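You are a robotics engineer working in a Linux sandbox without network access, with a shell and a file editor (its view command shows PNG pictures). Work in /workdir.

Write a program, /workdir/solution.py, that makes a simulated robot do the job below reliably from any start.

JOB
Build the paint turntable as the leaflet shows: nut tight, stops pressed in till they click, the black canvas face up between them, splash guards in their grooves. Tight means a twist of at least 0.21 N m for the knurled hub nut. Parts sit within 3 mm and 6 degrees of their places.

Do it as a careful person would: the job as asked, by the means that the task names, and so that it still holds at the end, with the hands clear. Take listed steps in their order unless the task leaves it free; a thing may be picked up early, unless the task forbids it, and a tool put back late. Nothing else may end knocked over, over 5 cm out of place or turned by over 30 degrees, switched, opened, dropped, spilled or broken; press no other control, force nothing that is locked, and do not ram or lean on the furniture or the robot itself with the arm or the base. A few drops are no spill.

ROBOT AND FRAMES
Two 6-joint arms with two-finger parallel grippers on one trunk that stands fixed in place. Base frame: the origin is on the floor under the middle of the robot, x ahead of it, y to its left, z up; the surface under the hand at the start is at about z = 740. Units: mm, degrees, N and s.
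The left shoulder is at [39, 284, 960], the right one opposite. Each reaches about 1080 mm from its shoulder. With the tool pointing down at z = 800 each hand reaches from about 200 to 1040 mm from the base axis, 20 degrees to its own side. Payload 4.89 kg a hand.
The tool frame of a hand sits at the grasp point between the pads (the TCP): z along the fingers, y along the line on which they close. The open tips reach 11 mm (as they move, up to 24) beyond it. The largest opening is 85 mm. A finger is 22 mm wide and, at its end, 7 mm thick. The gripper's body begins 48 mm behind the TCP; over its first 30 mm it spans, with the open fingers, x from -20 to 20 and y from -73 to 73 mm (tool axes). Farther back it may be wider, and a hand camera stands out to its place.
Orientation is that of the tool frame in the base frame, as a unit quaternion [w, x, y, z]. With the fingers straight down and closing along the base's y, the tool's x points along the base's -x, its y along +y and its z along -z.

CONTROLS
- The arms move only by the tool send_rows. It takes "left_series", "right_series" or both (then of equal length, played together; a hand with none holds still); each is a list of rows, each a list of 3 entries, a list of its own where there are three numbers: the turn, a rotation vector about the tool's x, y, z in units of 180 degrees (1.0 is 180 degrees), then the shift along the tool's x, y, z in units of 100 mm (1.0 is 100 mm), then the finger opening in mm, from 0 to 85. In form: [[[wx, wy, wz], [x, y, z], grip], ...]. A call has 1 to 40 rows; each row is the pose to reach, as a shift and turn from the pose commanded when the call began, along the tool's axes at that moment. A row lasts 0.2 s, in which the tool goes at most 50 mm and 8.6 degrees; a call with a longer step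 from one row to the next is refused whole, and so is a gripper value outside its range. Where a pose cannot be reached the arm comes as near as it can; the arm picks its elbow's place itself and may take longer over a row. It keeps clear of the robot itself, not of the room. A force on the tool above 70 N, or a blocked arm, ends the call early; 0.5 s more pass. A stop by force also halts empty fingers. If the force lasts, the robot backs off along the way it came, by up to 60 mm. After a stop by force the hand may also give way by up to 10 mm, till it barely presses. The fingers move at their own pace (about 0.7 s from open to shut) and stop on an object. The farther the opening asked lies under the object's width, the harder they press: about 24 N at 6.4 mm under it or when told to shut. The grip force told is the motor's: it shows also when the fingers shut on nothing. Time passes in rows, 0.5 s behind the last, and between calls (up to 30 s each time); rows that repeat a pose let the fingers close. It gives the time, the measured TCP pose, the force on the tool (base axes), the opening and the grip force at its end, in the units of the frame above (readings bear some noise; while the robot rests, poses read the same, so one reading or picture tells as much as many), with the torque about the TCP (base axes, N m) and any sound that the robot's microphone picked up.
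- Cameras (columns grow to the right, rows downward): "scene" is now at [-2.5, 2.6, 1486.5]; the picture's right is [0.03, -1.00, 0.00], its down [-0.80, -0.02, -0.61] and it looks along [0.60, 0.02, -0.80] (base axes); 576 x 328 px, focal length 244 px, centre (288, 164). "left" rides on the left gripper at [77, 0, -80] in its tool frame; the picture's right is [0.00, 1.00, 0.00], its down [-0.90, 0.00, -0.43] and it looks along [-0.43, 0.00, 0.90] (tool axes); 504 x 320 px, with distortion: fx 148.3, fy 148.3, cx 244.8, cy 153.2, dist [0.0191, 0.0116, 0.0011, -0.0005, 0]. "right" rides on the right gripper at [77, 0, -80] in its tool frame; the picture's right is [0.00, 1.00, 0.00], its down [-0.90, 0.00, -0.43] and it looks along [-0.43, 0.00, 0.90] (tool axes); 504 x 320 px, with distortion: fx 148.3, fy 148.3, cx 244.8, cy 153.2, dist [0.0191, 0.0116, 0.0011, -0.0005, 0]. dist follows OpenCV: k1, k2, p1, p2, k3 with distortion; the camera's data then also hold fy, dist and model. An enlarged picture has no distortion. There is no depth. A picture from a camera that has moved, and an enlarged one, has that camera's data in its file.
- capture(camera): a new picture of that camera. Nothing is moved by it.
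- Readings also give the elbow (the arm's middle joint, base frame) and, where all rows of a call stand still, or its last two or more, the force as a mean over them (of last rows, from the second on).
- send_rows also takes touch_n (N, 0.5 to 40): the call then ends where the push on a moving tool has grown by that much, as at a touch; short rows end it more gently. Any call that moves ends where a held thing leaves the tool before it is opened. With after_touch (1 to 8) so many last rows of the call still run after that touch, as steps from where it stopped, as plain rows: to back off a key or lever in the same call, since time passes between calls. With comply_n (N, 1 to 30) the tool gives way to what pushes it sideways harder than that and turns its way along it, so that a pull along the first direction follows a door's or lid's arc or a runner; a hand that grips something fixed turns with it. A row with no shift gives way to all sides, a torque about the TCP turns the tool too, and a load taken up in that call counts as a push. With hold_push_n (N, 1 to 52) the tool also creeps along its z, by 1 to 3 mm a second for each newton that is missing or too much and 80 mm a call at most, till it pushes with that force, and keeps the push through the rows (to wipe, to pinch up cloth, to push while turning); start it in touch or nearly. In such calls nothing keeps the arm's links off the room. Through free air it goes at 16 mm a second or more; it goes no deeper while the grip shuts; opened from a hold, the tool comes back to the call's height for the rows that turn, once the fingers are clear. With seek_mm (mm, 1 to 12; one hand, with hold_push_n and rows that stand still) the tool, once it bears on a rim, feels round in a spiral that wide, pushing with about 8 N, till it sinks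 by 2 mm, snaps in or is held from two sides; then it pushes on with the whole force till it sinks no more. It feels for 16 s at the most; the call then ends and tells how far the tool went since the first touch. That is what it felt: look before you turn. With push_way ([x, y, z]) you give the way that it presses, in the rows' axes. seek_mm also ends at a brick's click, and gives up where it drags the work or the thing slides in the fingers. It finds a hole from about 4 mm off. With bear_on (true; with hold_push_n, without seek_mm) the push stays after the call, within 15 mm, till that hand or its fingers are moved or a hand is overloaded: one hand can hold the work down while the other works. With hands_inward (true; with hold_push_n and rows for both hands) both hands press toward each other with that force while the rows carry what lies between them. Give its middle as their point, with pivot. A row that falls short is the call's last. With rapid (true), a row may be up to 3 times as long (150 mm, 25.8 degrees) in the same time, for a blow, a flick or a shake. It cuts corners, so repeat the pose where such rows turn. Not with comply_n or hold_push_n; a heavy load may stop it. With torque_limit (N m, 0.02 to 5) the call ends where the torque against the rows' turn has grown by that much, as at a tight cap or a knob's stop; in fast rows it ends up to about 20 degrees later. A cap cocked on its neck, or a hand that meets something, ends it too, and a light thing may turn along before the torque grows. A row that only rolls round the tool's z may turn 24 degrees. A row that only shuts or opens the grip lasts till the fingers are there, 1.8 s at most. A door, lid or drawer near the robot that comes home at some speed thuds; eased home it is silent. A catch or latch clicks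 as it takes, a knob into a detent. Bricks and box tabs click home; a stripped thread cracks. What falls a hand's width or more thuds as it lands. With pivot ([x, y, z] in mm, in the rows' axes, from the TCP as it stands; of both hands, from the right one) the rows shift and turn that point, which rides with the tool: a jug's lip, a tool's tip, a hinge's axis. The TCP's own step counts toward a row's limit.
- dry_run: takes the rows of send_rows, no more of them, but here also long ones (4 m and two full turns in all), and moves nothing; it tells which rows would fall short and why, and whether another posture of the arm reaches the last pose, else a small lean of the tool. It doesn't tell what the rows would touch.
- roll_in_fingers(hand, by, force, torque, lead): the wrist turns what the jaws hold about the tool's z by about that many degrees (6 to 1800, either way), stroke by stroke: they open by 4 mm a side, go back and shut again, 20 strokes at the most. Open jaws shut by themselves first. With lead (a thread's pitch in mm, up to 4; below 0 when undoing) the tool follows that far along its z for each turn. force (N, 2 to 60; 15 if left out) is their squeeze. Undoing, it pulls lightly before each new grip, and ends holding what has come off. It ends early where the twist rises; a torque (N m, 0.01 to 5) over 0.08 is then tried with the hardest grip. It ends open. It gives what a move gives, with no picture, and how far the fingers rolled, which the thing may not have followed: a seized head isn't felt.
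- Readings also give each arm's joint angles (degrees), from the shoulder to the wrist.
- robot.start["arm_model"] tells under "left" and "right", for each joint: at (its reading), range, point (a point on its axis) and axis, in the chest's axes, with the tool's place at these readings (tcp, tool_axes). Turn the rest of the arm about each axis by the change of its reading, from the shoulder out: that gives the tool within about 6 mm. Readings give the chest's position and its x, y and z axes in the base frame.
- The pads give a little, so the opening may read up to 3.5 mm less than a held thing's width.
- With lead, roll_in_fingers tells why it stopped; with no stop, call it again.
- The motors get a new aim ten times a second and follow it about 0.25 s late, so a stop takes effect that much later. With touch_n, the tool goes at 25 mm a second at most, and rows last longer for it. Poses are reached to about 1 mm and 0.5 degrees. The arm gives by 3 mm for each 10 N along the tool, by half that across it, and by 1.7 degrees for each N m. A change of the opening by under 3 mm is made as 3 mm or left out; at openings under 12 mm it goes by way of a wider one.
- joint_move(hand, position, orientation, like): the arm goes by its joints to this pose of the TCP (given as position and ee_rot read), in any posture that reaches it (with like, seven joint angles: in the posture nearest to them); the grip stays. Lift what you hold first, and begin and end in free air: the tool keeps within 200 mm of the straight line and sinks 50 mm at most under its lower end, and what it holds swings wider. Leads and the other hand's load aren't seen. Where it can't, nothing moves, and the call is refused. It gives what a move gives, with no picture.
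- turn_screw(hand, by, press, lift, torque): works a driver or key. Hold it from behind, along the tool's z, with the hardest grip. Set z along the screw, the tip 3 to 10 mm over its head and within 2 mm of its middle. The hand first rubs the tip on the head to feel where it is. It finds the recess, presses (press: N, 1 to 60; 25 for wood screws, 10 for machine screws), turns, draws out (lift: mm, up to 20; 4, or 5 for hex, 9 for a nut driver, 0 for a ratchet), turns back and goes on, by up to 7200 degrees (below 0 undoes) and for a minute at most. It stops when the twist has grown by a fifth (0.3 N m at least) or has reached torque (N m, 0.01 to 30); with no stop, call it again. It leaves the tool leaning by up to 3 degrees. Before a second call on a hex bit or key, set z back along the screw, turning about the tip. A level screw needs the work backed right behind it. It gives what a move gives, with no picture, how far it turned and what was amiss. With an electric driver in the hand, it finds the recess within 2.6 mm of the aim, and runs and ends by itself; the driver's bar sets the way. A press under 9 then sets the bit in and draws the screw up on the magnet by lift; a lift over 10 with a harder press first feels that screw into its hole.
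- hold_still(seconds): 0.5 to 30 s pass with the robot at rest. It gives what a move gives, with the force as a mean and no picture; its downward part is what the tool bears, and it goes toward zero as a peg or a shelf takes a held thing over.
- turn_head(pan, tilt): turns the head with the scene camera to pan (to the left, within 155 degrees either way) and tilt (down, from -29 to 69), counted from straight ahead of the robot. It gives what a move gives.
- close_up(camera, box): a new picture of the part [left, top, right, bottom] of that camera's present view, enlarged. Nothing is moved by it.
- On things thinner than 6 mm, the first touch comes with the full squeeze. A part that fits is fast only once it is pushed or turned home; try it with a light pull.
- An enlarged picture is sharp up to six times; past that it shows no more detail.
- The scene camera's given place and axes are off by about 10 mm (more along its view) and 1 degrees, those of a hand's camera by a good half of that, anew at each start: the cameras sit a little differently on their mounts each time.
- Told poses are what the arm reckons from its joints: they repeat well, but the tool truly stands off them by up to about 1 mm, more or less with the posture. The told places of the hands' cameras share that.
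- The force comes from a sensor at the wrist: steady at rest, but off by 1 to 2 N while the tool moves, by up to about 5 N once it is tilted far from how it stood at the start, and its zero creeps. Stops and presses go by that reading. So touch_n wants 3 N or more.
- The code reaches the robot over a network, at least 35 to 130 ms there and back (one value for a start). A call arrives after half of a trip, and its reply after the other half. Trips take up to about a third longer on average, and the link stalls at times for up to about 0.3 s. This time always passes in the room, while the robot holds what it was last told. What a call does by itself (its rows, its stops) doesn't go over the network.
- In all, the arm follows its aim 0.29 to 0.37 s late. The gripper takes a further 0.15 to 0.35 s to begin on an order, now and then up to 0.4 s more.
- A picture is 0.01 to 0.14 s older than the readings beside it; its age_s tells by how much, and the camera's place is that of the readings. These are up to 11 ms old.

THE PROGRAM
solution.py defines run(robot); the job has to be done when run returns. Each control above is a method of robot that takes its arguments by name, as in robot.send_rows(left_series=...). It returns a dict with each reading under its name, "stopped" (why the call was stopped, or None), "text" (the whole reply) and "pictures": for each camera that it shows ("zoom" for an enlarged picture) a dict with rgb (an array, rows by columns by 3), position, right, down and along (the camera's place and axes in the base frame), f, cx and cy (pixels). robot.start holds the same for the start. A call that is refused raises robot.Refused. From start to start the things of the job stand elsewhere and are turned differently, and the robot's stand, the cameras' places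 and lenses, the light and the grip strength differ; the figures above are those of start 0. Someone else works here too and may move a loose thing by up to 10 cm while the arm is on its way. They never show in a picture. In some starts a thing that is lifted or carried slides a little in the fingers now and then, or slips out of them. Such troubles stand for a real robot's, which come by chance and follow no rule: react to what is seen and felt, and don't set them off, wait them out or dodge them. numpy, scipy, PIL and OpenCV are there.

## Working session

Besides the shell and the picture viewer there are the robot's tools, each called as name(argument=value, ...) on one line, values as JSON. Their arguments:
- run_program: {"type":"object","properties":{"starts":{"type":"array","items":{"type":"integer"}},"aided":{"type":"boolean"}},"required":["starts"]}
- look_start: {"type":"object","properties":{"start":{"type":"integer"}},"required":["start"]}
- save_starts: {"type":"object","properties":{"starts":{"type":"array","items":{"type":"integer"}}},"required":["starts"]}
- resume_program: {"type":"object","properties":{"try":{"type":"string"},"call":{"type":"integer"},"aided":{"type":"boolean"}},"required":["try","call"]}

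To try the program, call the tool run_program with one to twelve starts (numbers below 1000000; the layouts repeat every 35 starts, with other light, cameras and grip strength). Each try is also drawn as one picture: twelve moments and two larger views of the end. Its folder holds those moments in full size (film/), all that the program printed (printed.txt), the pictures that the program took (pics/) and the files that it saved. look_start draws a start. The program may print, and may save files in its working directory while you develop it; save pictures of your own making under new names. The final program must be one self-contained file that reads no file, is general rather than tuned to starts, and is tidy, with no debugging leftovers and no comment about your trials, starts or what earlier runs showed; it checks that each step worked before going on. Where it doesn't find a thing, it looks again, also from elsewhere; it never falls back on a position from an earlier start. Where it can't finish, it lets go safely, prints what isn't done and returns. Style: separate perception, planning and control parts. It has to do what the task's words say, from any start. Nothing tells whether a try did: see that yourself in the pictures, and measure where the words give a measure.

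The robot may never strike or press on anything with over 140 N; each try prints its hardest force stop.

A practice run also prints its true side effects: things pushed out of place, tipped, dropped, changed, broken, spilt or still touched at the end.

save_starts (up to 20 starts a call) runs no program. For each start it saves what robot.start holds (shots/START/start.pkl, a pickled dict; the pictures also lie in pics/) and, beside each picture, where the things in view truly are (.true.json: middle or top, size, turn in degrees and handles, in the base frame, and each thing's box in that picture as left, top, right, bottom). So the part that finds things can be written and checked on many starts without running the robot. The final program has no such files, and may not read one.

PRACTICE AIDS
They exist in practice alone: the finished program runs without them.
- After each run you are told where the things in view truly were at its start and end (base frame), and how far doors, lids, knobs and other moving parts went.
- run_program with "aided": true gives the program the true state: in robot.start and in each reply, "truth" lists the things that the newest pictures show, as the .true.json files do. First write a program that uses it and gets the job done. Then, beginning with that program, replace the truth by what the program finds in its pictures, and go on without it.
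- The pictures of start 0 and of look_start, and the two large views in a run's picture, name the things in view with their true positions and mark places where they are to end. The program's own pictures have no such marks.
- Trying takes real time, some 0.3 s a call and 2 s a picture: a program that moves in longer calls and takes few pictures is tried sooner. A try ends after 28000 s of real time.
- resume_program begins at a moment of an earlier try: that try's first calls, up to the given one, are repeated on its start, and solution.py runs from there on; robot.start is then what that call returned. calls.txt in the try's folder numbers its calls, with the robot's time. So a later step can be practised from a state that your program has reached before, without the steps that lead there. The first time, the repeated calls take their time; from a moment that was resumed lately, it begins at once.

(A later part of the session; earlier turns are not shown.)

```bash
cd /workdir && cat src/h_look.py
```

```text
# ======================================================================================
# Perception with the moving cameras
# ======================================================================================

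# how many there are of each part, and how high over the table each stands in its holder
STOCK = {GUARD: (4, 6), CANVAS: (1, 40), ORANGE_BAR: (1, 0), GREEN_BAR: (1, 0), HUB: (1, 0), STOP: (4, 14),
         WASHER: (2, 18), BEARING: (1, 0), NUT: (1, 0)}
UNMISTAKABLE, FOUND, CONFIRMED = 0.77, 0.6, 0.48
SPINDLE_TIP, STUD_TIP = ring(5, SPINDLE_TOP)[::4, :3], ring(5, STUD_TOP)[::4, :3]
LUG_MARKS = np.vstack([STUD_TIP, ring(24, 30.5)[::7, :3]])
NOTCH_MARKS = outline(rectangle(22, 12), BAR_HEIGHT, 11.0)[:, :3]


class Missing(Exception):
    """Something that the job needs cannot be found or done."""


def best(fits):
    return max(fits, key=lambda fit: fit.merit, default=None)


class Lookout:
    """Finds the things, and keeps what the bench knows of them true."""

    def __init__(self, rig):
        self.rig, self.bench, self.link = rig, rig.bench, rig.link

    def look(self, hand, points, margin):
        view = hand.look(points, margin)
        view.blockers += self.rig.other(hand).blockers()
        return view

    def overview(self):
        """Finds the base, and the leaflet that faces it, roughly with the head's camera."""
        rough = vec(FREE, FREE, 15, 1.5, 1.5, FREE)
        for pan, tilt in ((-8, 48), (-28, 48), (12, 48), (-8, 36), (-8, 60)):
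            self.link.call("turn_head", pan=pan, tilt=tilt)
            lens = self.link.call("capture", camera="scene")["pictures"]["scene"]
            camera = View(lens).camera
            middle = camera.p + camera.R[:, 2] * (TABLE_Z - camera.p[2]) / camera.R[2, 2]
            view = View(self.link.enlarge("scene", lens, camera, middle[None] + 60 * EZ, 270))
            base = best(search(view, BASE, upright(*middle), 420, 45, 3, rough))
            if base and base.merit > FOUND and base.shown > 0.7:
                self.bench.base = Thing(BASE, base.pose.levelled().at_height(TABLE_Z))
                leaflet = best(search(view, LEAFLET, upright(*base.pose.p).shifted(-260 * EY), 200, 15, 4, rough,
                                      self.bench.solids()))
                if leaflet and leaflet.merit > 0.8 and leaflet.shown > 0.7:
                    self.bench.leaflet = Thing(LEAFLET, leaflet.pose.levelled().at_height(TABLE_Z))
                    return
        raise Missing("the base or the leaflet is not to be seen")

    def calibrate(self, hand):
        """Learns how the hand's camera sits on its mount, from views of the bare base from afar and from near."""
        base = self.bench.base
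        self.rig.give_room(hand)
        hand.grip = 85.0
        for _ in range(4):
            try:
                far = [self.view_base(hand, yaw, aside) for yaw, aside in ((0, 95), (-90, -95))]
                hand.mount, pose, agreement = mount_error(far, base.pose)
                base.pose = pose.levelled().at_height(TABLE_Z)
                near = [self.view_spindle(hand, yaw) for yaw in (-110, -20, 70)]
                mount, pose, agreement = mount_error(far + near, base.pose)
                if agreement > 0.7:
                    hand.mount, base.pose = mount, pose.levelled().at_height(TABLE_Z)
                    return
            except Setback as setback:
                print(f"calibrating again: {setback}")
            hand.mount = Pose()
        raise Missing(f"the {hand.side} camera's views of the base do not agree")

    def view_base(self, hand, yaw, aside):
        base = self.bench.base
        for margin, reach in ((15, 45), (110, 140), (15, 45), (110, 140), (15, 45)):
            corners = base.pose(np.array([(*c, POST_TOP + 1) for c in rectangle(125, 125)]))
            if margin < 50:
                self.rig.move_to_see(hand, poses_facing(base.pose.p + aside * heading(yaw + 90), 350, yaw)[:12], corners)
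            view = self.look(hand, corners, margin)
            fit = best(f for dz in range(-28, 29, 8) for f in search(view, BASE, base.pose.raised(dz), reach,
                                                                     reach / 5, 1, UNSURE))
            if fit and fit.merit > FOUND:
                base.pose = fit.pose.levelled().at_height(TABLE_Z)
                if margin < 50:
                    hand.brightness = view.brightness
                    return fit.match
        raise Setback("the base is not where it was seen")

    def view_spindle(self, hand, yaw):
        base = self.bench.base
        self.rig.travel(hand, tool_down(base.pose.p + 10 * heading(yaw) + 125 * EZ, yaw))
        view = self.look(hand, base.pose(SPINDLE_TIP), 12)
        fit = refine(view, BASE, base.pose, vec(5, 5, 0.5, 0.01, 0.01, 0.01))
        if fit.support < 0.7:
            raise Setback("the spindle is not where it was seen")
        return fit.match

    def measure_leaflet(self, hand):
        leaflet = self.bench.leaflet
        board = leaflet.pose(LEAFLET.edges[::6, :3])
        for distance, turn in ((470, 0), (520, 20), (520, -20)):
            tools = poses_facing(board.mean(axis=0), distance, leaflet.pose.yaw - 90 + turn, 48)
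            self.rig.move_to_see(hand, tools[:12], board + 5 * leaflet.pose.R[:, 1])
            fit = best(search(self.look(hand, board, 35), LEAFLET, leaflet.pose, 60, 6, 3, vec(FREE, FREE, 2, 0.7, 0.7, FREE),
                              self.bench.base.solids()))
            if fit and fit.merit > FOUND:
                leaflet.pose = fit.pose.levelled().at_height(TABLE_Z)
                return
        raise Missing("the leaflet is not where the head's camera saw it")

    def view_table(self, hand, point, yaw, half_size=(150, 200), without=()):
        """A view of the table round a point, if the hand can get to one."""
        try:
            self.rig.move_to_see(hand, poses_facing(point, 350, yaw), point[None] + 130 * EZ, without)
        except NoWay:
            return
        yield self.look(hand, point + np.array([(*c, 40) for c in rectangle(*half_size)]), 0), point

    def bench_views(self, hand):
        """Views of the table, one after the other: before and behind the base first, then all round it."""
        spots = [(-295, -100), (300, -40), (-160, 80), (-295, -250), (0, 150), (300, 130), (300, -200), (0, -100)]
        for yaw, (x, y) in itertools.product((0, -60), spots):
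            yield from self.view_table(hand, self.bench.base.pose.p + vec(x, y, 0), yaw)

    def sightings(self, view, shape, near, floor, reach, but=None):
        """Fits that could be a thing of this shape which is not yet known, or is the one thing left out."""
        others = self.bench.solids([but])
        fits = search(view, shape, upright(*near[:2], floor), reach, count=3 + STOCK[shape][0], others=others)
        return [fit for fit in fits if fit.merit > FOUND and self.in_sight(fit, shape, but) > 0.55]

    def in_sight(self, fit, shape, but=None):
        return fit.match.view.shows(fit.pose(shape.spots), self.bench.solids([but])).mean()

    def is_vacant(self, shape, pose, but=None):
        known = [s for t in (self.bench.base, self.bench.leaflet, *self.bench.things) if t is not but for s in t.solids()]
        inner = np.vstack([shape.spots, shape.core]) - 0.8 * EZ
        return Solids(known).distances(pose(inner)).min() > -0.5

    def take_stock(self, hand):
        """Finds all parts of the kit, looking from more and more places till none is missing.

        Stains and shadows can pass for the colourless discs, so a poor fit of one counts only when no view does better.
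        """
        def missing():
            return [shape for shape, (count, _) in STOCK.items() if len(self.bench.all(shape)) < count]

        def views():
            for number, view in enumerate(self.bench_views(hand)):
                yield view
                for shape in missing() if number % 4 == 2 else ():
                    for fellow in self.bench.all(shape)[:1]:
                        yield from self.view_table(hand, fellow.pose.at_height(TABLE_Z).p, -8 * number)

        seen = []
        for number, (view, point) in enumerate(views()):
            seen += [(fit, shape) for shape in missing()
                     for fit in self.sightings(view, shape, point, TABLE_Z + STOCK[shape][1], 340)]
            if number >= 2:
                for fit, shape in sorted(seen, key=lambda s: -s[0].merit * self.in_sight(*s)):
                    pose = fit.pose.levelled().at_height(TABLE_Z + STOCK[shape][1])
                    if (shape in missing() and (shape not in DISCS or fit.merit > UNMISTAKABLE or number > 11)
                            and self.is_vacant(shape, pose) and self.in_sight(fit, shape) > 0.4):
                        self.bench.things.append(Thing(shape, pose))
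                if not missing():
                    self.bench.add_holders()
                    return
        raise Missing("not found: " + ", ".join(shape.name for shape in missing()))

    def look_at(self, hand, points, margin):
        """A view of those of the points that the hand itself does not hide."""
        plain = unhidden((hand.pose @ HAND_CAMERA).p, points, hand.blockers())
        return self.look(hand, points[plain] if plain.sum() > 3 else points, margin)

    def sight(self, hand, thing, marks=None, reach=10.0, turn=8.0):
        """The pose of a thing near where it is believed to be, from where the hand is; None if it is not there."""
        shape, others = thing.shape, self.bench.solids([thing])
        view = self.look_at(hand, thing.pose(shape.outline if marks is None else marks), reach)
        spread = np.r_[RESTING[:5], turn]
        fit = refine(view, shape, thing.pose, spread, others)
        if fit.merit < 0.7:
            fit = best([fit, *search(view, shape, thing.pose, reach, turn, 2, spread, others)])
        if fit.merit > CONFIRMED or fit.support > (FOUND if marks is not None or thing.pose.tilt > ASKEW else 0.85):
            return (fit.pose if thing.pose.tilt > ASKEW else fit.pose.levelled()).at_height(thing.pose.p[2])
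        return None

    def update(self, hand, thing, marks=None, reach=10.0, turn=8.0):
        """Corrects the place of a thing and of what it bears; tells whether it was seen."""
        pose = self.sight(hand, thing, marks, reach, turn)
        if pose:
            self.bench.move(thing, pose)
        return bool(pose)

    def sights_from_above(self, hand, thing, distance, reach=10.0, turn=8.0):
        """The poses in which a thing is seen from one side after the other."""
        points = thing.pose(thing.shape.outline)
        for yaw in (0, -70, 70):
            tools = poses_facing(points.mean(axis=0), distance, yaw * MIRROR[hand.side][1])
            try:
                self.rig.move_to_see(hand, tools, thing.pose(thing.shape.spots) + EZ, [thing])
            except NoWay:
                continue
            yield from filter(None, [self.sight(hand, thing, None, reach, turn)])

    def update_cross(self, hand):
        """Finds how the cross stands, which turns freely on the spindle."""
        (hub,), (orange,), (green,), (canvas,) = map(self.bench.all, (HUB, ORANGE_BAR, GREEN_BAR, CANVAS))
        guide = canvas if canvas.parent else green
        for _ in range(2):
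            for pose in self.sights_from_above(hand, guide, 235, 10, 30):
                self.bench.move(hub, pose @ guide.pose.inv() @ hub.pose)
                if guide is green and self.update(hand, orange):
                    self.bench.move(green, pose)
                return
            self.find_base(hand)
        raise Missing("the cross is not to be seen")

    def confirm(self, hand, thing):
        """Tells whether a thing is seen to lie where it was set down, and notes how."""
        looks = itertools.chain([self.sight(hand, thing)], self.sights_from_above(hand, thing, 150 + thing.shape.radius))
        for pose in filter(None, looks):
            if np.all(pose.gap(thing.pose) < vec(3.0, 6.0)):
                self.bench.move(thing, pose)
                return True
        return False

    def find_base(self, hand):
        """Looks for the base from above, after it was not where it had been."""
        base = self.bench.base
        for yaw in (0, -90, 60):
            corners = base.pose(np.array([(*c, POST_TOP + 1) for c in rectangle(125, 125)]))
            self.rig.move_to_see(hand, poses_facing(base.pose.p, 365, yaw), corners)
            others = self.bench.solids([base, *(t for t in self.bench.things if t.rides_on(base))])
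            fit = best(search(self.look(hand, corners, 100), BASE, base.pose, 140, 45, 3, RESTING, others))
            if fit and fit.support > CONFIRMED:
                self.bench.move(base, fit.pose.levelled().at_height(TABLE_Z))
                return
        raise Missing("the base is gone")

    def grounded(self, thing, fit):
        """The pose of a fit, moved along the line of sight onto the table or the plate if it may well lie there."""
        pose, view = fit.pose, fit.match.view
        way = pose(thing.shape.middle) - view.camera.p
        doubt = 4 + np.linalg.norm(way) * max(0.02, view.pixel_size(pose.p) / thing.shape.radius)
        rim = pose(thing.shape.edges[:, :3])
        on_plate = np.abs(self.bench.base.pose.inv()(rim)[:, :2]).max(axis=1) < 134
        gap = (rim[:, 2] - TABLE_Z - PLATE_TOP * on_plate).min()
        if pose.tilt < ASKEW:
            pose, gap = pose.levelled(), pose.p[2] - TABLE_Z - PLATE_TOP * on_plate.any()
        lowered = pose.shifted(gap * way / max(-way[2], 80))
        return lowered if abs(gap) < doubt and self.is_vacant(thing.shape, lowered, thing) else pose

    def resting_poses(self, view, thing, near, reach):
        """Where a view shows a part that was moved or fell, the likeliest first; lying flat is likelier than not."""
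        def is_possible(pose):
            return (self.is_vacant(shape, pose, thing) and self.bench.gap_under(thing, pose) < 8
                    and pose(shape.edges[:, :3])[:, 2].min() > TABLE_Z - 3
                    and not (shape is WASHER and abs(pose.tilt - 90) < 20))

        shape, others = thing.shape, self.bench.solids([thing])
        for fellow in (t for t in self.bench.all(shape) if t is not thing and shape is not GUARD):
            if view.shows(fellow.pose(shape.spots), self.bench.solids([thing, fellow])).any():
                view.disregard(fellow.pose(shape.edges[:, :3]))
        found = [(fit.merit + 0.06, fit.pose.levelled().at_height(TABLE_Z + floor))
                 for floor in {0, PLATE_TOP, STOCK[shape][1]}
                 for fit in self.sightings(view, shape, near, TABLE_Z + floor, reach, thing)]
        found = [(merit, pose) for merit, pose in found if is_possible(pose)]
        if shape not in (GUARD, CANVAS) and all(merit < 0.9 for merit, _ in found):
            found += [(fit.merit, self.grounded(thing, fit)) for floor in (0, PLATE_TOP, 60)
                      for fit in fallen_fits(view, shape, vec(*near[:2], TABLE_Z + floor), reach, others)
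                      if fit.merit > FOUND and fit.shown > 0.4]
        return [pose for _, pose in sorted(found, key=lambda f: -f[0]) if is_possible(pose)]

    def near_views(self, hand, thing):
        """Views of a part from near, each from well aside of the one before, for as long as there are any."""
        middle, rim = thing.pose(thing.shape.middle), thing.pose(thing.shape.outline)
        tools = poses_facing(middle, 160 + thing.shape.radius, 0, 12)
        while True:
            try:
                self.rig.move_to_see(hand, tools, rim + EZ, [thing])
            except NoWay:
                return
            view = self.look_at(hand, rim, 20)
            yield view
            tools = [t for t in tools if unit(middle - t(HAND_CAMERA.p)) @ unit(middle - view.camera.p) < 0.87]

    def examine(self, hand, thing):
        """Looks from near at where a part seems to lie; tells whether two views agree that it does, and notes how."""
        shape, others, views, poses = thing.shape, self.bench.solids([thing]), [], []
        for view in itertools.islice(self.near_views(hand, thing), 3):
            poses += self.resting_poses(view, thing, thing.pose(shape.middle), 35)[:5]
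            if views and not poses:
                break
            fit = best(refine(view, shape, pose, FALLEN, others, 5.0, pose.R, v) for v in views for pose in poses)
            if fit and fit.merit > CONFIRMED and self.is_vacant(shape, self.bench.settled(thing, fit.pose), thing):
                thing.pose = self.bench.settled(thing, fit.pose)
                return True
            views.append(view)
        return False

    def find_again(self, hand, thing):
        """Looks for a part round its last place, then all over the bench."""
        last, thing.parent, hand.grip = thing.pose, None, 85.0

        def views():
            for yaw in (0, -90, 90):
                yield from self.view_table(hand, last.at_height(TABLE_Z).p, yaw, (140, 150), [thing])
            yield from self.bench_views(hand)

        for view, point in views():
            tried = []
            for pose in self.resting_poses(view, thing, point, 280):
                if len(tried) < 2 and all(pose.gap(other)[0] > 40 for other in tried):
                    thing.pose = pose
                    if self.examine(hand, thing):
                        return
                    thing.pose = last
                    tried.append(pose)
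        raise Missing(f"the {thing.shape.name} is gone or lies so that it cannot be taken")

    def measure_load(self, hand):
        """Measures how the held thing sits in the fingers."""
        thing = hand.load
        pose = {CANVAS: self.held_canvas, GUARD: self.held_guard}.get(thing.shape, self.held_part)(hand)
        if not pose:
            raise Setback(f"the {thing.shape.name} does not sit in the fingers as it should")
        thing.pose, hand.hold = pose, hand.pose.inv() @ pose

    def held_part(self, hand):
        """One view tells a part's depth poorly, so that is taken from the grasp unless it is seen to have slid."""
        thing, tool = hand.load, hand.pose
        view = self.look_at(hand, thing.pose(thing.shape.outline), 8)
        spin = 3.0 if thing.shape is HUB else 0.5
        firm, loose = vec(4, 2, 0.05, 0.2, 0.3 + thing.shape.radius / 60, spin), vec(4, 1, 3, 2, 5, spin)
        fit = refine(view, thing.shape, thing.pose, firm, (), 2.0, tool.R)
        freed = refine(view, thing.shape, fit.pose, loose, (), 2.5, tool.R)
        if fit.support < max(0.8, freed.support - 0.04) or fit.pose.gap(thing.pose)[0] > 2.0:
            slid = slid_fit(view, thing, tool, loose, (0, 6, -6, 14, -14), 2.5)
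            fit = slid if slid.support > fit.support + 0.04 else fit
        return fit.pose if fit.support > CONFIRMED else None

    def held_canvas(self, hand):
        """The camera of the hand that holds the canvas sees it edge on, so the other one looks from above."""
        return next(self.sights_from_above(self.rig.other(hand), hand.load, 235, 25, 30), None)

    def held_guard(self, hand):
        """The other hand's camera sees the guard's face, and how that stands to the posts in the same picture."""
        guard, base, watcher = hand.load, self.bench.base, self.rig.other(hand)
        rim, in_plane = guard.pose(GUARD.edges[::5, :3]), vec(8, 0.05, 8, 0.05, 10, 0.05)
        self.rig.move_to_see(watcher, poses_before_face(rim.mean(axis=0), guard.pose.R[:, 1], watcher.pose), rim, [guard])
        view, others = self.look(watcher, rim, 32), self.bench.solids([guard])
        self.rig.park(watcher)
        posts = refine(view, BASE, base.pose, vec(2, 2, 2, 0.2, 0.2, 0.2), self.bench.solids([base]))
        if posts.support > CONFIRMED:
            view.camera = base.pose @ posts.pose.inv() @ view.camera
        fit = refine(view, GUARD, guard.pose, in_plane, others, 4.0, hand.pose.R)
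        if fit.support < 0.75:
            fit = best([fit, slid_fit(view, guard, hand.pose, in_plane, range(-16, 17, 4), 5.0, others)])
        return fit.pose if fit.support > CONFIRMED else None
```

```bash
cd /workdir && cat src/i_carry.py
```

```text
# ======================================================================================
# Control: taking things and setting them on their seats
# ======================================================================================

# offsets tried when a thing does not go in: along its x and y, and about its z
NUDGES = [vec(0, 0, 0), vec(0, 0, 1), vec(0, 0, -1), vec(0, 1, 0), vec(0, -1, 0), vec(1, 0, 0), vec(-1, 0, 0),
          vec(0, 0, 0)]
CRAMPED = 4.5


class Lost(Setback):
    """A thing is not where it was believed to be."""


class Cramped(Missing):
    """No hand can get at a thing, or with it to its seat."""


class Carrier:
    """Moves single things, checking each stage."""

    def __init__(self, rig, lookout):
        self.rig, self.lookout, self.bench = rig, lookout, rig.bench

    def spaces(self, thing):
        return [self.rig.space_alone(hand, [thing]) for hand in self.rig.hands.values()]

    def plans(self, thing, seat):
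        """Where the thing goes next on the way to its seat, and the ways to get it there, the best first."""
        spaces, usual = self.spaces(thing), GRASPS[thing.shape]
        for goal in next_seats(self.bench, thing, seat):
            plans = grasp_plans(spaces, thing, goal, usual) if thing.pose.tilt < ASKEW else []
            plans = plans or grasp_plans(spaces, thing, goal, usual + AWKWARD_GRASPS.get(thing.shape, []))
            if plans:
                return goal, plans
        return seat, []

    def hardship(self, thing, seat):
        return min((plan.cost for plan in self.plans(thing, seat)[1]), default=math.inf)

    def mount(self, thing, seat):
        """Gets a thing onto its seat, beginning anew after a setback."""
        missed = []
        for _ in range(10):
            hand, goal, plan = self.reach_for(thing, seat, missed)
            try:
                self.carry(hand, thing, plan, goal)
            except Lost as setback:
                missed.append(thing.pose @ plan.grasp.tool)
                print(f"{thing.shape.name}: {setback}")
            except Slipped as setback:
                print(f"{thing.shape.name}: {setback}")
            if goal is seat and self.is_seated(hand, thing, seat):
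                thing.parent = seat.parent
                return
            self.lookout.find_again(hand, thing)
        raise Missing(f"the {thing.shape.name} cannot be mounted")

    def carry(self, hand, thing, plan, seat):
        """Takes a thing to its seat, or back if it does not go in."""
        turns = turns_at(0, 0, range(0, 360, thing.shape.period or 15))
        origin = Seat(Thing(thing.shape, thing.pose), turns, LIFT_FREE.get(thing.shape, 0.0) + 6, slack=6.0)
        self.take(hand, thing, plan.grasp)
        try:
            self.set_down(hand, plan.grasp, seat, plan.place)
        except Setback:
            if hand.load:
                self.set_down(hand, plan.grasp, origin, origin.parent.pose)
            raise

    def is_seated(self, hand, thing, seat):
        """Looks whether a thing that left the hand at or over its seat lies on it."""
        last, thing.pose = thing.pose, seat.nearest(thing.pose)
        if np.linalg.norm(flat(last.p - thing.pose.p)) < 12 and self.lookout.confirm(self.witness(hand, thing), thing):
            return True
        thing.pose = last
        return False

    def witness(self, hand, thing):
        """The hand whose camera can see a thing that this hand has hold of."""
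        return self.rig.other(hand) if thing.shape is CANVAS else hand

    def reach_for(self, thing, seat, missed):
        """Brings a hand before the thing, by the best plan that has a free path and has not missed it before."""
        def misses(plan):
            return sum(np.all(tool.gap(thing.pose @ plan.grasp.tool) < vec(4, 10)) for tool in missed)

        goal, plans = self.plans(thing, seat)
        for _ in range(3):
            if plans and (plans[0].cost < CRAMPED or thing.shape not in BARS) or not self.drag(thing):
                break
            goal, plans = self.plans(thing, seat)
        for plan in sorted(plans, key=lambda plan: plan.cost + 2 * misses(plan)):
            hand = self.rig.hands[plan.side]
            try:
                self.rig.give_room(hand)
                hand.grip = plan.grasp.wide
                self.rig.travel(hand, thing.pose @ plan.grasp.tool.shifted(plan.grasp.back))
                return hand, goal, plan
            except NoWay:
                continue
        raise Cramped(f"no hand can get at the {thing.shape.name}")

    def drag(self, thing):
        """Draws a thing along, with shut fingertips on its top, to where there is more room; tells if there is a way."""
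        for side, tool, way in drag_plans(self.spaces(thing), thing)[:30]:
            hand, in_thing = self.rig.hands[side], thing.pose.inv() @ tool
            try:
                self.rig.give_room(hand)
                hand.grip = 0.0
                self.rig.travel(hand, tool.raised(35))
            except NoWay:
                continue
            if self.lookout.update(hand, thing):
                tool = thing.pose @ in_thing
                hand.go(tool.raised(35))
                if hand.feel(tool.raised(-4), 3.0, 2.0):
                    pressed = hand.pose.raised(-1.8)
                    hand.go(pressed, pressed.shifted(way), step=8)
                    thing.pose = thing.pose.shifted(way)
                hand.go(hand.pose.raised(35), step=12)
            if not self.lookout.update(hand, thing, reach=30, turn=30):
                self.lookout.find_again(hand, thing)
            return True
        return False

    def take(self, hand, thing, grasp):
        """From before a thing: looks at it, takes hold of it and lifts it free."""
        if self.witness(hand, thing) is hand and not self.lookout.update(hand, thing, reach=12):
            raise Lost("it is not where it was seen")
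        tool, space = thing.pose @ grasp.tool, self.rig.space(hand, [thing])
        before, path = tool.shifted(thing.pose.R @ grasp.back), way_out(space, thing, grasp)
        if not path or space.line_cost([tool, before], gripper_balls(grasp.wide), -2.0) == math.inf:
            raise Setback("there is no room for the fingers")
        hand.settle(before, 1.5, 1.0)
        if grasp.is_pinch:
            hand.settle(tool.raised(8))
            short = hand.feel(tool.raised(-5), 4.0, 1.0)
            if short < 6.5:
                hand.go(hand.pose.raised(-3) if short else tool, step=2)
                hand.seize(thing, grasp)
        elif hand.feel(tool, 5.0) < 2.0:
            hand.settle(tool, 1.0, 0.6)
            hand.seize(thing, grasp)
        if not hand.load:
            hand.jaws(grasp.wide)
            hand.go(before, step=12)
            raise Lost("the fingers did not get round it")
        hand.go(*path, step=8 if thing.shape is CANVAS else 14)

    def reachable(self, hand, seat, place):
        """The seat's place as planned or, if the thing sits so in the fingers that this is out of reach, another."""
        space, shape = self.rig.space_alone(hand), hand.load.shape

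        def cost(pose):
            tool = pose @ hand.hold.inv()
            way = [tool.raised(drop_height(shape, pose, tool, hand.width)), tool.raised(seat.entry + 12)]
            return space.line_cost(way, gripper_balls(round(hand.width)), -3.0)

        place = seat.nearest(place)
        return place if cost(place) < math.inf else next(iter(cheapest(seat.places(), cost)), place)

    def aim(self, hand, seat, place):
        """Brings the held thing just over its seat, as both are seen now; gives the seat's place."""
        def over_seat(clearance):
            return self.reachable(hand, seat, place).raised(seat.entry + clearance) @ hand.hold.inv()

        self.rig.give_room(hand)
        for _ in range(3):
            if seat.marks is None:
                break
            marks = seat.parent.pose(seat.marks)
            self.rig.move_to_see(hand, poses_around(over_seat(22)), marks + 0.5 * EZ)
            if self.lookout.update(hand, seat.parent, seat.marks, turn=seat.turn):
                break
            self.lookout.find_base(hand)
        else:
            raise Setback(f"the {seat.parent.shape.name} is not to be seen")
        for _ in range(2):
            self.rig.travel(hand, over_seat(12 if seat.marks is None else 6))
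            self.lookout.measure_load(hand)
            if hand.pose.gap(over_seat(6))[1] < 4:
                break
            hand.go(hand.pose.raised(15), step=12)
        return self.reachable(hand, seat, place)

    def set_down(self, hand, grasp, seat, place):
        """Lowers the held thing onto its seat, lets go and draws back."""
        thing = hand.load
        for nudge in NUDGES:
            place = self.aim(hand, seat, place)
            aimed = place @ upright(*nudge[:2], 0, nudge[2] * min(1.5, 50 / thing.shape.radius))
            if self.lower(hand, aimed, seat):
                hand.let_go(grasp.release)
                thing.pose = place
                hand.go(hand.pose.shifted(place.R @ grasp.back), step=14)
                return
            hand.go(aimed.raised(seat.entry + 18) @ hand.hold.inv(), step=12)
        raise Setback(f"the {thing.shape.name} does not go onto its seat")

    def lower(self, hand, place, seat):
        """Lowers the held thing, slowly where it enters its seat and where it lands; tells whether it got there."""
        tool, start = place @ hand.hold.inv(), seat.entry + 1.5
        drop = drop_height(hand.load.shape, place, tool, hand.width)
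        hand.settle(tool.raised(max(seat.entry, drop) + 3))
        if seat.is_snug:
            if not hand.dip(7.0, place.R):
                return False
            tool, start = hand.pose.at_height(tool.p[2]), hand.pose.p[2] - tool.p[2] - 3
        heights, end = [max(start, drop)], drop or -2.5
        while heights[-1] > end:
            heights.append(max(end, heights[-1] - (4.5 if 8 < heights[-1] < seat.entry - 7 else 1.5)))
        return hand.thread_down(tool, heights, drop + seat.slack, 7.0 if seat.is_snug else 3.5)
```

```bash
cd /workdir && cat src/j_job.py dev_tail.py
```

```text
# ======================================================================================
# The job, step by step as the leaflet shows it
# ======================================================================================

NUT_TWIST, STOP_PUSHES = 0.3, (27.0, 38.0)


class Job:
    def __init__(self, robot):
        self.rig = Rig(robot)
        self.bench, self.lookout = self.rig.bench, Lookout(self.rig)
        self.carrier = Carrier(self.rig, self.lookout)
        self.left, self.right = self.rig.hands["left"], self.rig.hands["right"]
        self.clicks = collections.Counter()

    def steps(self):
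        return [("find the kit", self.survey), ("lay the first washer on the base", self.first_washer),
                ("put on the thrust bearing", self.bearing), ("put on the hub", self.hub),
                ("lay in the orange arm", self.orange_arm), ("lay the green arm across it", self.green_arm),
                ("lay on the second washer", self.second_washer), ("put on the nut", self.nut),
                ("tighten the nut", self.tighten_nut), ("put in the stops", self.stops),
                ("press the stops home", self.press_stops), ("lay in the canvas", self.canvas),
                ("square the cross to the base", self.square_cross), ("put in the splash guards", self.guards)]

    def the(self, shape):
        return self.bench.all(shape)[0]

    def loose(self, shape):
        """One of this kind that is not mounted yet."""
        return min((t for t in self.bench.all(shape) if not t.parent), key=lambda t: t.pose.p[1] - t.pose.p[0])

    def mounted(self, shape):
        return sum(thing.parent is not None for thing in self.bench.all(shape))

    def bars(self):
        return [self.the(ORANGE_BAR), self.the(GREEN_BAR)]

    def see_cross(self, hand):
        self.rig.give_room(hand)
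        self.lookout.update_cross(hand)

    def survey(self):
        for hand in (self.right, self.left):
            hand.go(hand.pose.at_height(max(PARKED[hand.side].p[2], hand.pose.p[2])))
            hand.sweep([solve_joints(hand.side, PARKED[hand.side])], 44, 7.8)
        self.lookout.overview()
        self.lookout.calibrate(self.left)
        self.lookout.measure_leaflet(self.left)
        self.lookout.calibrate(self.right)
        self.rig.give_room(self.left)
        self.lookout.take_stock(self.left)

    def mount(self, shape, seat):
        """Mounts a part of this kind; if the cross leaves no room for that, turns the cross first."""
        thing = self.loose(shape)
        try:
            self.carrier.mount(thing, seat)
        except Cramped:
            if not self.the(GREEN_BAR).parent:
                raise
            self.see_cross(self.left)
            self.turn_for(thing, seat)
            self.carrier.mount(thing, seat)

    def on_spindle(self, shape, poses):
        self.mount(shape, Seat(self.bench.base, poses, SPINDLE_TOP - poses[0].p[2], SPINDLE_TIP, 0.3))

    def on_stud(self, shape, parent, poses, marks, turn):
        entry = self.the(HUB).pose.p[2] + STUD_TOP - (parent.pose @ poses[0]).p[2]
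        self.mount(shape, Seat(parent, poses, entry, marks, turn))

    def first_washer(self):
        self.on_spindle(WASHER, turns_at(0, PLATE_TOP))

    def bearing(self):
        self.on_spindle(BEARING, turns_at(0, PLATE_TOP + WASHER.height))

    def hub(self):
        self.on_spindle(HUB, turns_at(0, PLATE_TOP + WASHER.height + BEARING.height, QUARTERS))

    def orange_arm(self):
        self.on_stud(ORANGE_BAR, self.the(HUB), turns_at(0, HUB_DECK, QUARTERS), LUG_MARKS, 8)

    def green_arm(self):
        self.on_stud(GREEN_BAR, self.the(ORANGE_BAR), turns_at(0, 0, (90, 270)), NOTCH_MARKS, 8)

    def second_washer(self):
        self.on_stud(WASHER, self.the(HUB), turns_at(0, HUB_DECK + BAR_HEIGHT), STUD_TIP, 0.3)

    def nut(self):
        self.on_stud(NUT, self.the(HUB), turns_at(0, STUD_TOP - 8), STUD_TIP, 0.3)

    def straddle_bar(self, hand, options, opening):
        """Puts the fingers on either side of a bar's end, at the first of some tool poses to which there is a way."""
        self.rig.give_room(hand)
        hand.grip = opening
        for tool in options:
            try:
                self.rig.travel(hand, tool.raised(40))
            except NoWay:
                continue
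            if hand.feel(tool, 4.0, 3.0) > 3:
                hand.go(tool.raised(40))
                raise Setback("the fingers did not get round the cross arm")
            return tool
        raise Setback("there is no way to the cross arm")

    def over_nut(self):
        return tips_at(self.the(NUT).pose(3.5 * EZ), tool_down(EZ), 46)

    def tighten_nut(self):
        """The left hand keeps the cross from turning while the right one runs the nut down."""
        holder, turner = self.left, self.right
        self.see_cross(holder)
        space = self.rig.space(holder, other_at=self.over_nut())
        holds = [straddle(end, 85, lean, 32) for end in bar_ends(self.bars()) for lean in (45, 55, 35)]
        self.straddle_bar(holder, cheapest(holds, lambda t: space.line_cost([t, t.raised(40)], gripper_balls(32))), 32)
        try:
            self.run_nut_down(turner)
        finally:
            self.rig.park(turner)
            holder.go(holder.pose.raised(40))

    def run_nut_down(self, hand):
        nut, tight = self.the(NUT), self.the(HUB).pose.p[2] + HUB_DECK + BAR_HEIGHT + WASHER.height
        hand.grip = 46.0
        self.rig.travel(hand, self.over_nut().raised(40))
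        if not self.lookout.update(hand, nut):
            raise Setback("the nut is not to be seen")
        tool = self.over_nut()
        hand.settle(tool.raised(40))
        try:
            if hand.feel(tool, 5.0) > 2:
                raise Setback("the fingers did not get round the nut")
            is_tight = hand.screw(nut.pose.p[2] - tight, NUT_PITCH, NUT_TWIST)
            nut.pose = nut.pose.at_height(tight if is_tight else max(tight, nut.pose.p[2] + hand.pose.p[2] - tool.p[2]))
        finally:
            hand.go(hand.pose.raised(40), tool.raised(40))
        if not is_tight or not self.lookout.confirm(hand, nut):
            raise Setback("the nut did not come tight")

    def stops(self):
        """A peg that misses its hole tips the cross till nearly the same depth, so these seats allow little slack."""
        self.see_cross(self.left)
        for bar, x in list(itertools.product(self.bars(), (STOP_CIRCLE, -STOP_CIRCLE)))[self.mounted(STOP):]:
            self.mount(STOP, Seat(bar, turns_at(x, BAR_HEIGHT + 1), 9, ring(10, BAR_HEIGHT, x)[::4, :3], 1.0, 0.3))

    def cross_turned(self, angle, plan):
        """What a planner gives if the cross were turned by an angle."""
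        hub = self.the(HUB)
        pose = hub.pose
        self.bench.move(hub, pose.turned(angle * EZ))
        result = plan()
        self.bench.move(hub, pose)
        return result

    def turn_cross(self, angle, tolerance):
        """Turns the cross by one of its ends."""
        hand, hub = self.left, self.the(HUB)
        goal = hub.pose.yaw + angle
        for _ in range(4):
            angle = wrap(goal - hub.pose.yaw)
            if abs(angle) < tolerance:
                return
            rotor = [t for t in self.bench.things if t.rides_on(hub)]
            space, sweep = self.rig.space_alone(hand, rotor), angle + math.copysign(1.2, angle)

            def arc(tool, count):
                return [tool.turned(a * EZ, hub.pose.p) for a in np.linspace(0, sweep, count)]

            ends = cheapest([straddle(end, 94, 0, 36) for end in bar_ends(self.bars())],
                            lambda tool: space.line_cost(arc(tool, 4), gripper_balls(36)))
            tool = self.straddle_bar(hand, ends, 36)
            hand.jaws(28)
            hand.play(paced(lambda t: tool.turned(t * sweep * EZ, hub.pose.p), 6, 3), touch_n=7.0)
            hand.jaws(36)
            hand.go(hand.pose.raised(45), step=12)
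            self.bench.move(hub, hub.pose.turned(angle * EZ))
            self.lookout.update_cross(hand)
        raise Setback("the cross does not stay as it is turned")

    def turn_for(self, thing, seat):
        """Turns the cross to where it leaves most room for getting a thing to its seat."""
        def cost(angle):
            return self.cross_turned(angle, lambda: self.carrier.hardship(thing, seat)) + abs(angle) / 90

        self.turn_cross(next(iter(cheapest(range(-45, 45, 15), cost)), 0), 4)

    def press_stops(self):
        for bar in self.bars():
            if self.clicks[bar] < 2:
                self.press_pair(bar)

    def press_pair(self, bar):
        """Presses the stops of a bar together, one with each hand, so that the cross does not tip."""
        pair = [stop for stop in self.bench.all(STOP) if stop.parent is bar]

        def plan():
            spaces = [self.rig.space_alone(hand) for hand in (self.left, self.right)]
            return pressing_poses(spaces, [stop.pose(STOP.height * EZ) for stop in pair])

        self.see_cross(self.left)
        if plan()[1] is None:
            self.turn_cross(min((45, -45), key=lambda angle: self.cross_turned(angle, plan)[0]), 6)
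        tools = plan()[1]
        if tools is None:
            raise Setback("the hands cannot get at two opposite stops")
        for side, hand in self.rig.hands.items():
            hand.grip = 0.0
            self.rig.travel(hand, tools[side].raised(25))
        for side, hand in self.rig.hands.items():
            stop = min(pair, key=lambda s: s.pose.gap(tools[side])[0])
            seen = self.lookout.sight(hand, stop)
            if not seen:
                raise Setback("a stop is not under the fingers")
            tools[side] = tools[side].shifted(seen.p - stop.pose.p)
        for push in STOP_PUSHES:
            self.clicks[bar] += self.rig.press_both(tools, push)
            if self.clicks[bar] >= 2:
                break
        else:
            print(f"Heard {self.clicks[bar]} of 2 clicks on the {bar.shape.name}, pressing with {push} N.")
        for stop in pair:
            stop.pose = stop.pose.at_height(bar.pose.p[2] + BAR_HEIGHT)

    def canvas(self):
        canvas, hub = self.the(CANVAS), self.the(HUB)
        seat = Seat(hub, turns_at(0, HUB_DECK + BAR_HEIGHT + 10, QUARTERS), 14)
        self.see_cross(self.left)
        pose = next(self.lookout.sights_from_above(self.left, canvas, 235, 20), None)
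        if pose:
            canvas.pose = pose
        else:
            self.lookout.find_again(self.left, canvas)
        self.turn_for(canvas, seat)
        self.see_cross(self.right)
        self.mount(CANVAS, seat)

    def square_cross(self):
        self.turn_cross(wrap(self.bench.base.pose.yaw - self.the(CANVAS).pose.yaw, 90), 2.5)

    def guards(self):
        for side in QUARTERS[self.mounted(GUARD):]:
            frame = upright(0, 0, 0, side)
            grooves = frame(np.vstack([ring(4, POST_TOP, GROOVE, y)[::4, :3] for y in (114, -114)]))
            poses = [frame @ pose for pose in turns_at(GROOVE, PLATE_TOP, (90, 270))]
            self.mount(GUARD, Seat(self.bench.base, poses, POST_TOP - PLATE_TOP, grooves, 2.0, is_snug=True))

    def perform(self, name, step):
        """Does a step, taking it up again after a setback."""
        for tries_left in (3, 2, 1, 0):
            try:
                return step()
            except Setback as setback:
                if not tries_left or self.left.load or self.right.load:
                    raise
                print(f"Again: {name}, as {setback}.")

    def withdraw(self):
        """Sets down whatever a hand still holds and takes both hands away."""
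        for hand in (self.left, self.right):
            try:
                if hand.load:
                    hand.feel(hand.pose.raised(TABLE_Z - 3 - hand.load.pose.p[2]), 4.0)
                    hand.let_go(min(85.0, hand.width + 12))
                    hand.go(hand.pose.shifted(-50 * hand.pose.R[:, 2]), step=14)
                if self.bench.leaflet:
                    self.rig.park(hand)
            except Setback as setback:
                print(f"The {hand.side} hand stays where it is: {setback}.")


def run(robot):
    job = Job(robot)
    steps = job.steps()
    try:
        while steps:
            job.perform(*steps[0])
            steps.pop(0)
    except (Missing, Setback) as reason:
        print(f"Stopped, as {reason}. Not done: {'; '.join(name for name, _ in steps)}.")
    job.withdraw()


# ---------------------------------------------------------------- development wrapper
import json, time, traceback
np.set_printoptions(precision=2, suppress=True, linewidth=200)
_LOG = open('log.txt', 'w'); _S = dict(n=RESUME['n'] if RESUME else 0, t=0, truth=[], pics=0)
SHAPES = {s.name: s for s in (BASE, HUB, LEAFLET, ORANGE_BAR, GREEN_BAR, WASHER, BEARING, NUT, STOP, CANVAS, GUARD)}
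TRUE = {'base': 'turntable base', 'hub': 'turntable hub', 'stop': 'canvas stop', 'canvas': 'primed canvas'}
def log(*a):
    _LOG.write('[%d %.0fs] ' % (_S['n'], _S['t']) + ' '.join(str(x) for x in a) + '\n'); _LOG.flush()
_print = print
def print(*a): _print('[%d]' % _S['n'], *a); log('PRINT', *a)
def vs_truth(shape, pose):
    zs = shape.edges[:, 2]; c = pose((0, 0, (zs.max() + (-10 if shape is STOP else 0)) / 2))
    T = [t for t in _S['truth'] if TRUE.get(shape.name, shape.name) in t['name'] and 'centre' in t]
    if not T: return ''
    t = min(T, key=lambda t: np.linalg.norm(c - t['centre']))
    return ' | err %s yaw %.1f truetilt %s' % ((c - t['centre']).round(1), wrap(pose.yaw - t['yaw'], shape.period or 1e-9) if shape.period else 0, t['tilt'])
_call = Link.call
def _call2(self, name, **a):
    _S['n'] += 1
    try: r = _call(self, name, **a)
    except Setback as e: log('REFUSED', name, e); raise
    _S['t'] = r.get('time_s', _S['t'])
    if name in ('close_up', 'capture'): _S['pics'] += 1; _S['truth'] = r.get('truth') or []
    heard = [l for l in r['text'].splitlines() if l.startswith('heard') or 'heard:' in l]
    sides = [s for s in OTHER if s + '_series' in a or a.get('hand') == s]
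    if r['stopped'] or heard or name == 'roll_in_fingers' or len(sides) == 2 or 'touch_n' in a:
        log('  ', name, [(s[0], r[s + '_position'], r[s + '_force'], r[s + '_gripper_width']) for s in sides], (r['stopped'] or '')[:110], heard or '', r.get('fingers rolled', ''))
    return r
Link.call = _call2
def wrap_method(cls, name, after=None, before=None):
    f = getattr(cls, name)
    def g(self, *a, **k):
        b = before(self, *a, **k) if before else None
        r = f(self, *a, **k)
        if after: after(self, r, b, *a, **k)
        return r
    setattr(cls, name, g)
_fits = []
_Fit = Fit.__init__
def _fit2(self, *a): _Fit(self, *a); _fits.append(self); del _fits[:-60]
Fit.__init__ = _fit2
def _bestfit():
    f = max(_fits, key=lambda f: f.support * min(1, 0.3 + f.colour), default=None)
    return 'no fit' if not f else 'merit %.2f sup %.2f col %.2f shown %.2f n %d (%d fits)' % (f.merit, f.support, f.colour, f.shown, f.count, len(_fits))
def _after_sight(self, r, b, hand, thing, *a, **k):
    log('sight', hand.side[0], thing.shape.name, _bestfit(), 'NONE' + vs_truth(thing.shape, thing.pose) if r is None else 'moved %s %.1f' % ((r.p - thing.pose.p)[:2], wrap(r.yaw - thing.pose.yaw)) + vs_truth(thing.shape, r))
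wrap_method(Lookout, 'sight', _after_sight, lambda *a, **k: _fits.clear())
def _before_load(self, hand): _fits.clear(); return hand.hold
def _after_load(self, r, b, hand):
    log('load', hand.side[0], hand.load.shape.name, _bestfit(), 'hold change', hand.hold.p - b.p, rotvec_of(hand.hold.R @ b.R.T), vs_truth(hand.load.shape, hand.load.pose))
wrap_method(Lookout, 'measure_load', _after_load, _before_load)
wrap_method(Lookout, 'calibrate', lambda s, r, b, h: log('cal', h.side, h.mount.p, rotvec_of(h.mount.R), vs_truth(BASE, s.bench.base.pose)))
wrap_method(Lookout, 'find_again', lambda s, r, b, h, t: log('found again', t.shape.name, t.pose.p, vs_truth(t.shape, t.pose)))
wrap_method(Lookout, 'find_base', lambda s, r, b, h: log('found base', s.bench.base.pose.p, vs_truth(BASE, s.bench.base.pose)))
wrap_method(Lookout, 'take_stock', lambda s, r, b, h: log('stock', s.bench.leaflet.pose.p, s.bench.leaflet.pose.yaw, [(t.shape.name[:5], *t.pose.p[:2].round().tolist()) for t in s.bench.things]))
wrap_method(Hand, 'seize', lambda s, r, b, t, g: log('seize', s.side[0], t.shape.name, r, 'width', s.width, 'force', s.reading('grasp_force'), 'tool', s.pose.p, s.pose.R[:, 2]))
wrap_method(Carrier, 'reach_for', lambda s, r, b, t, seat, m: log('plan', t.shape.name, r[2].side, 'cost %.1f' % r[2].cost, 'wide', r[2].grasp.wide, 'pinch' * r[2].grasp.is_pinch, '' if r[1] is seat else 'VIA tilt %.0f' % r[2].place.tilt))
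wrap_method(Carrier, 'lower', lambda s, r, b, h, place, seat: log('lower', r, 'off', h.load.pose.p - place.p))
wrap_method(Hand, 'dip', lambda s, r, b, *a: log('dip', r))
wrap_method(Hand, 'force_at_rest', lambda s, r, b: log('   at rest', r, s.reading('torque'), 'before', b, 'tool', s.pose.p), lambda s: (s.reading('force'), s.reading('torque')))
wrap_method(Carrier, 'drag', lambda s, r, b, bar: log('dragged', r, b.p, b.yaw, '->', bar.pose.p, bar.pose.yaw), lambda s, bar: bar.pose)
wrap_method(Rig, 'press_both', lambda s, r, b, *a: log('pressed', r))
import pickle
def _plain(o):
    if isinstance(o, Pose): return ('Pose', o.p, o.R)
    if isinstance(o, Solid): return ('Solid', o.pose.p, o.pose.R, o.half, o.is_round)
    if isinstance(o, Shape): return ('Shape', o.name)
    if isinstance(o, (list, tuple)): return [_plain(x) for x in o]
    return o
_CASES = open('cases.pkl', 'wb'); _views = []
_hl = Lookout.look
def _look2(self, *a): v = _hl(self, *a); _views[:] = [v]; return v
Lookout.look = _look2
def _case(kind, L, hand, thing, guess, **k):
    v = _views[0]
    pickle.dump(dict(kind=kind, n=_S['n'], side=hand.side, shape=thing.shape.name, guess=_plain(guess), tool=_plain(hand.pose), mount=_plain(hand.mount), brightness=v.brightness,
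                     blockers=_plain(v.blockers), others=_plain(L.bench.solids([thing])), truth=_S['truth'], **k), _CASES); _CASES.flush()
wrap_method(Lookout, 'sight', lambda s, r, b, hand, thing, *a, **k: _case('sight', s, hand, thing, thing.pose, args=a, kw=k, result=_plain(r)))
wrap_method(Lookout, 'measure_load', lambda s, r, b, hand: _case('load', s, hand, hand.load, b, result=_plain(hand.load.pose)), lambda s, hand: hand.load.pose)
def _P(p): return [p.p.tolist(), p.R.tolist()]
def dump(job, step):
    b = job.bench; things = [b.base, b.leaflet, *b.things]
    d = dict(n=_S['n'], step=step, things=[[t.shape.name, _P(t.pose), things.index(t.parent) if t.parent in things else None] for t in things],
             holders=[[_P(s.pose), s.half.tolist(), s.is_round] for s in b.holders],
             spots=[p.tolist() for p in b.spots],
             hands={s: dict(mount=_P(h.mount), brightness=h.brightness, grip=h.grip, lens={k: float(h.lens[k]) for k in ('f', 'cx', 'cy')}) for s, h in job.rig.hands.items()},
             readings={k: v for k, v in job.rig.link.readings.items() if k.startswith(('left_', 'right_'))})
    json.dump(d, open('state_%02d.json' % step, 'w'), default=lambda o: np.asarray(o).tolist())
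def restore(robot):
    robot.start = {**RESUME['readings'], **robot.start, 'pictures': {s: dict(h['lens'], rgb=np.zeros((320, 504, 3))) for s, h in RESUME['hands'].items()}}
    job = Job(robot); b = job.bench
    things = [Thing(SHAPES[n], Pose(*p)) for n, p, _ in RESUME['things']]
    for t, (_, _, k) in zip(things, RESUME['things']): t.parent = None if k is None else things[k]
    b.base, b.leaflet, b.things = things[0], things[1], things[2:]
    b.holders = [Solid(Pose(*p), h, r) for p, h, r in RESUME['holders']]
    b.spots = [np.array(p) for p in RESUME.get('spots', [])]
    for s, h in RESUME['hands'].items():
        hand = job.rig.hands[s]; hand.mount, hand.brightness, hand.grip = Pose(*h['mount']), h['brightness'], h['grip']
    return job
_steps = Job.steps
def _steps2(job):
    def wrapped(k, name, f):
        def g():
            if k: dump(job, k)
            log('=== STEP', k, name, 'cpu %.0f' % time.process_time(), 'pics', _S['pics']); f()
        return g
    return [(name, wrapped(k, name, f)) for k, (name, f) in enumerate(_steps(job))][RESUME['step'] if RESUME else 0:LAST + 1]
Job.steps = _steps2
_run, _Job = run, Job
def run(robot):
    global Job
    if RESUME:
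        job = restore(robot); Job = lambda robot: job
    try: _run(robot)
    except Exception: print(traceback.format_exc()[-900:])
    log('END cpu %.0f' % time.process_time(), 'pics', _S['pics'])
def _truths(shape): return [(t['centre'], t['yaw'], t['tilt']) for t in _S['truth'] if TRUE.get(shape.name, shape.name) in t['name'] and 'centre' in t]
def _after_rest(s, r, b, view, thing, near, reach):
    log('resting', thing.shape.name, 'reach', reach, 'cpu %.0f' % (time.process_time() - b), [(p(thing.shape.middle).round().tolist(), round(p.tilt)) for p in r[:3]], '| truth', _truths(thing.shape))
    pickle.dump(dict(kind='rest', n=_S['n'], shape=thing.shape.name, camera=_plain(view.camera), brightness=view.brightness, blockers=_plain(view.blockers), near=near, reach=reach, truth=_S['truth'],
                     things=[(t.shape.name, _plain(t.pose), t is thing) for t in (s.bench.base, s.bench.leaflet, *s.bench.things)], holders=_plain(s.bench.holders), spots=s.bench.spots, result=_plain(r)), _CASES); _CASES.flush()
wrap_method(Lookout, 'resting_poses', _after_rest, lambda *a: time.process_time())
```

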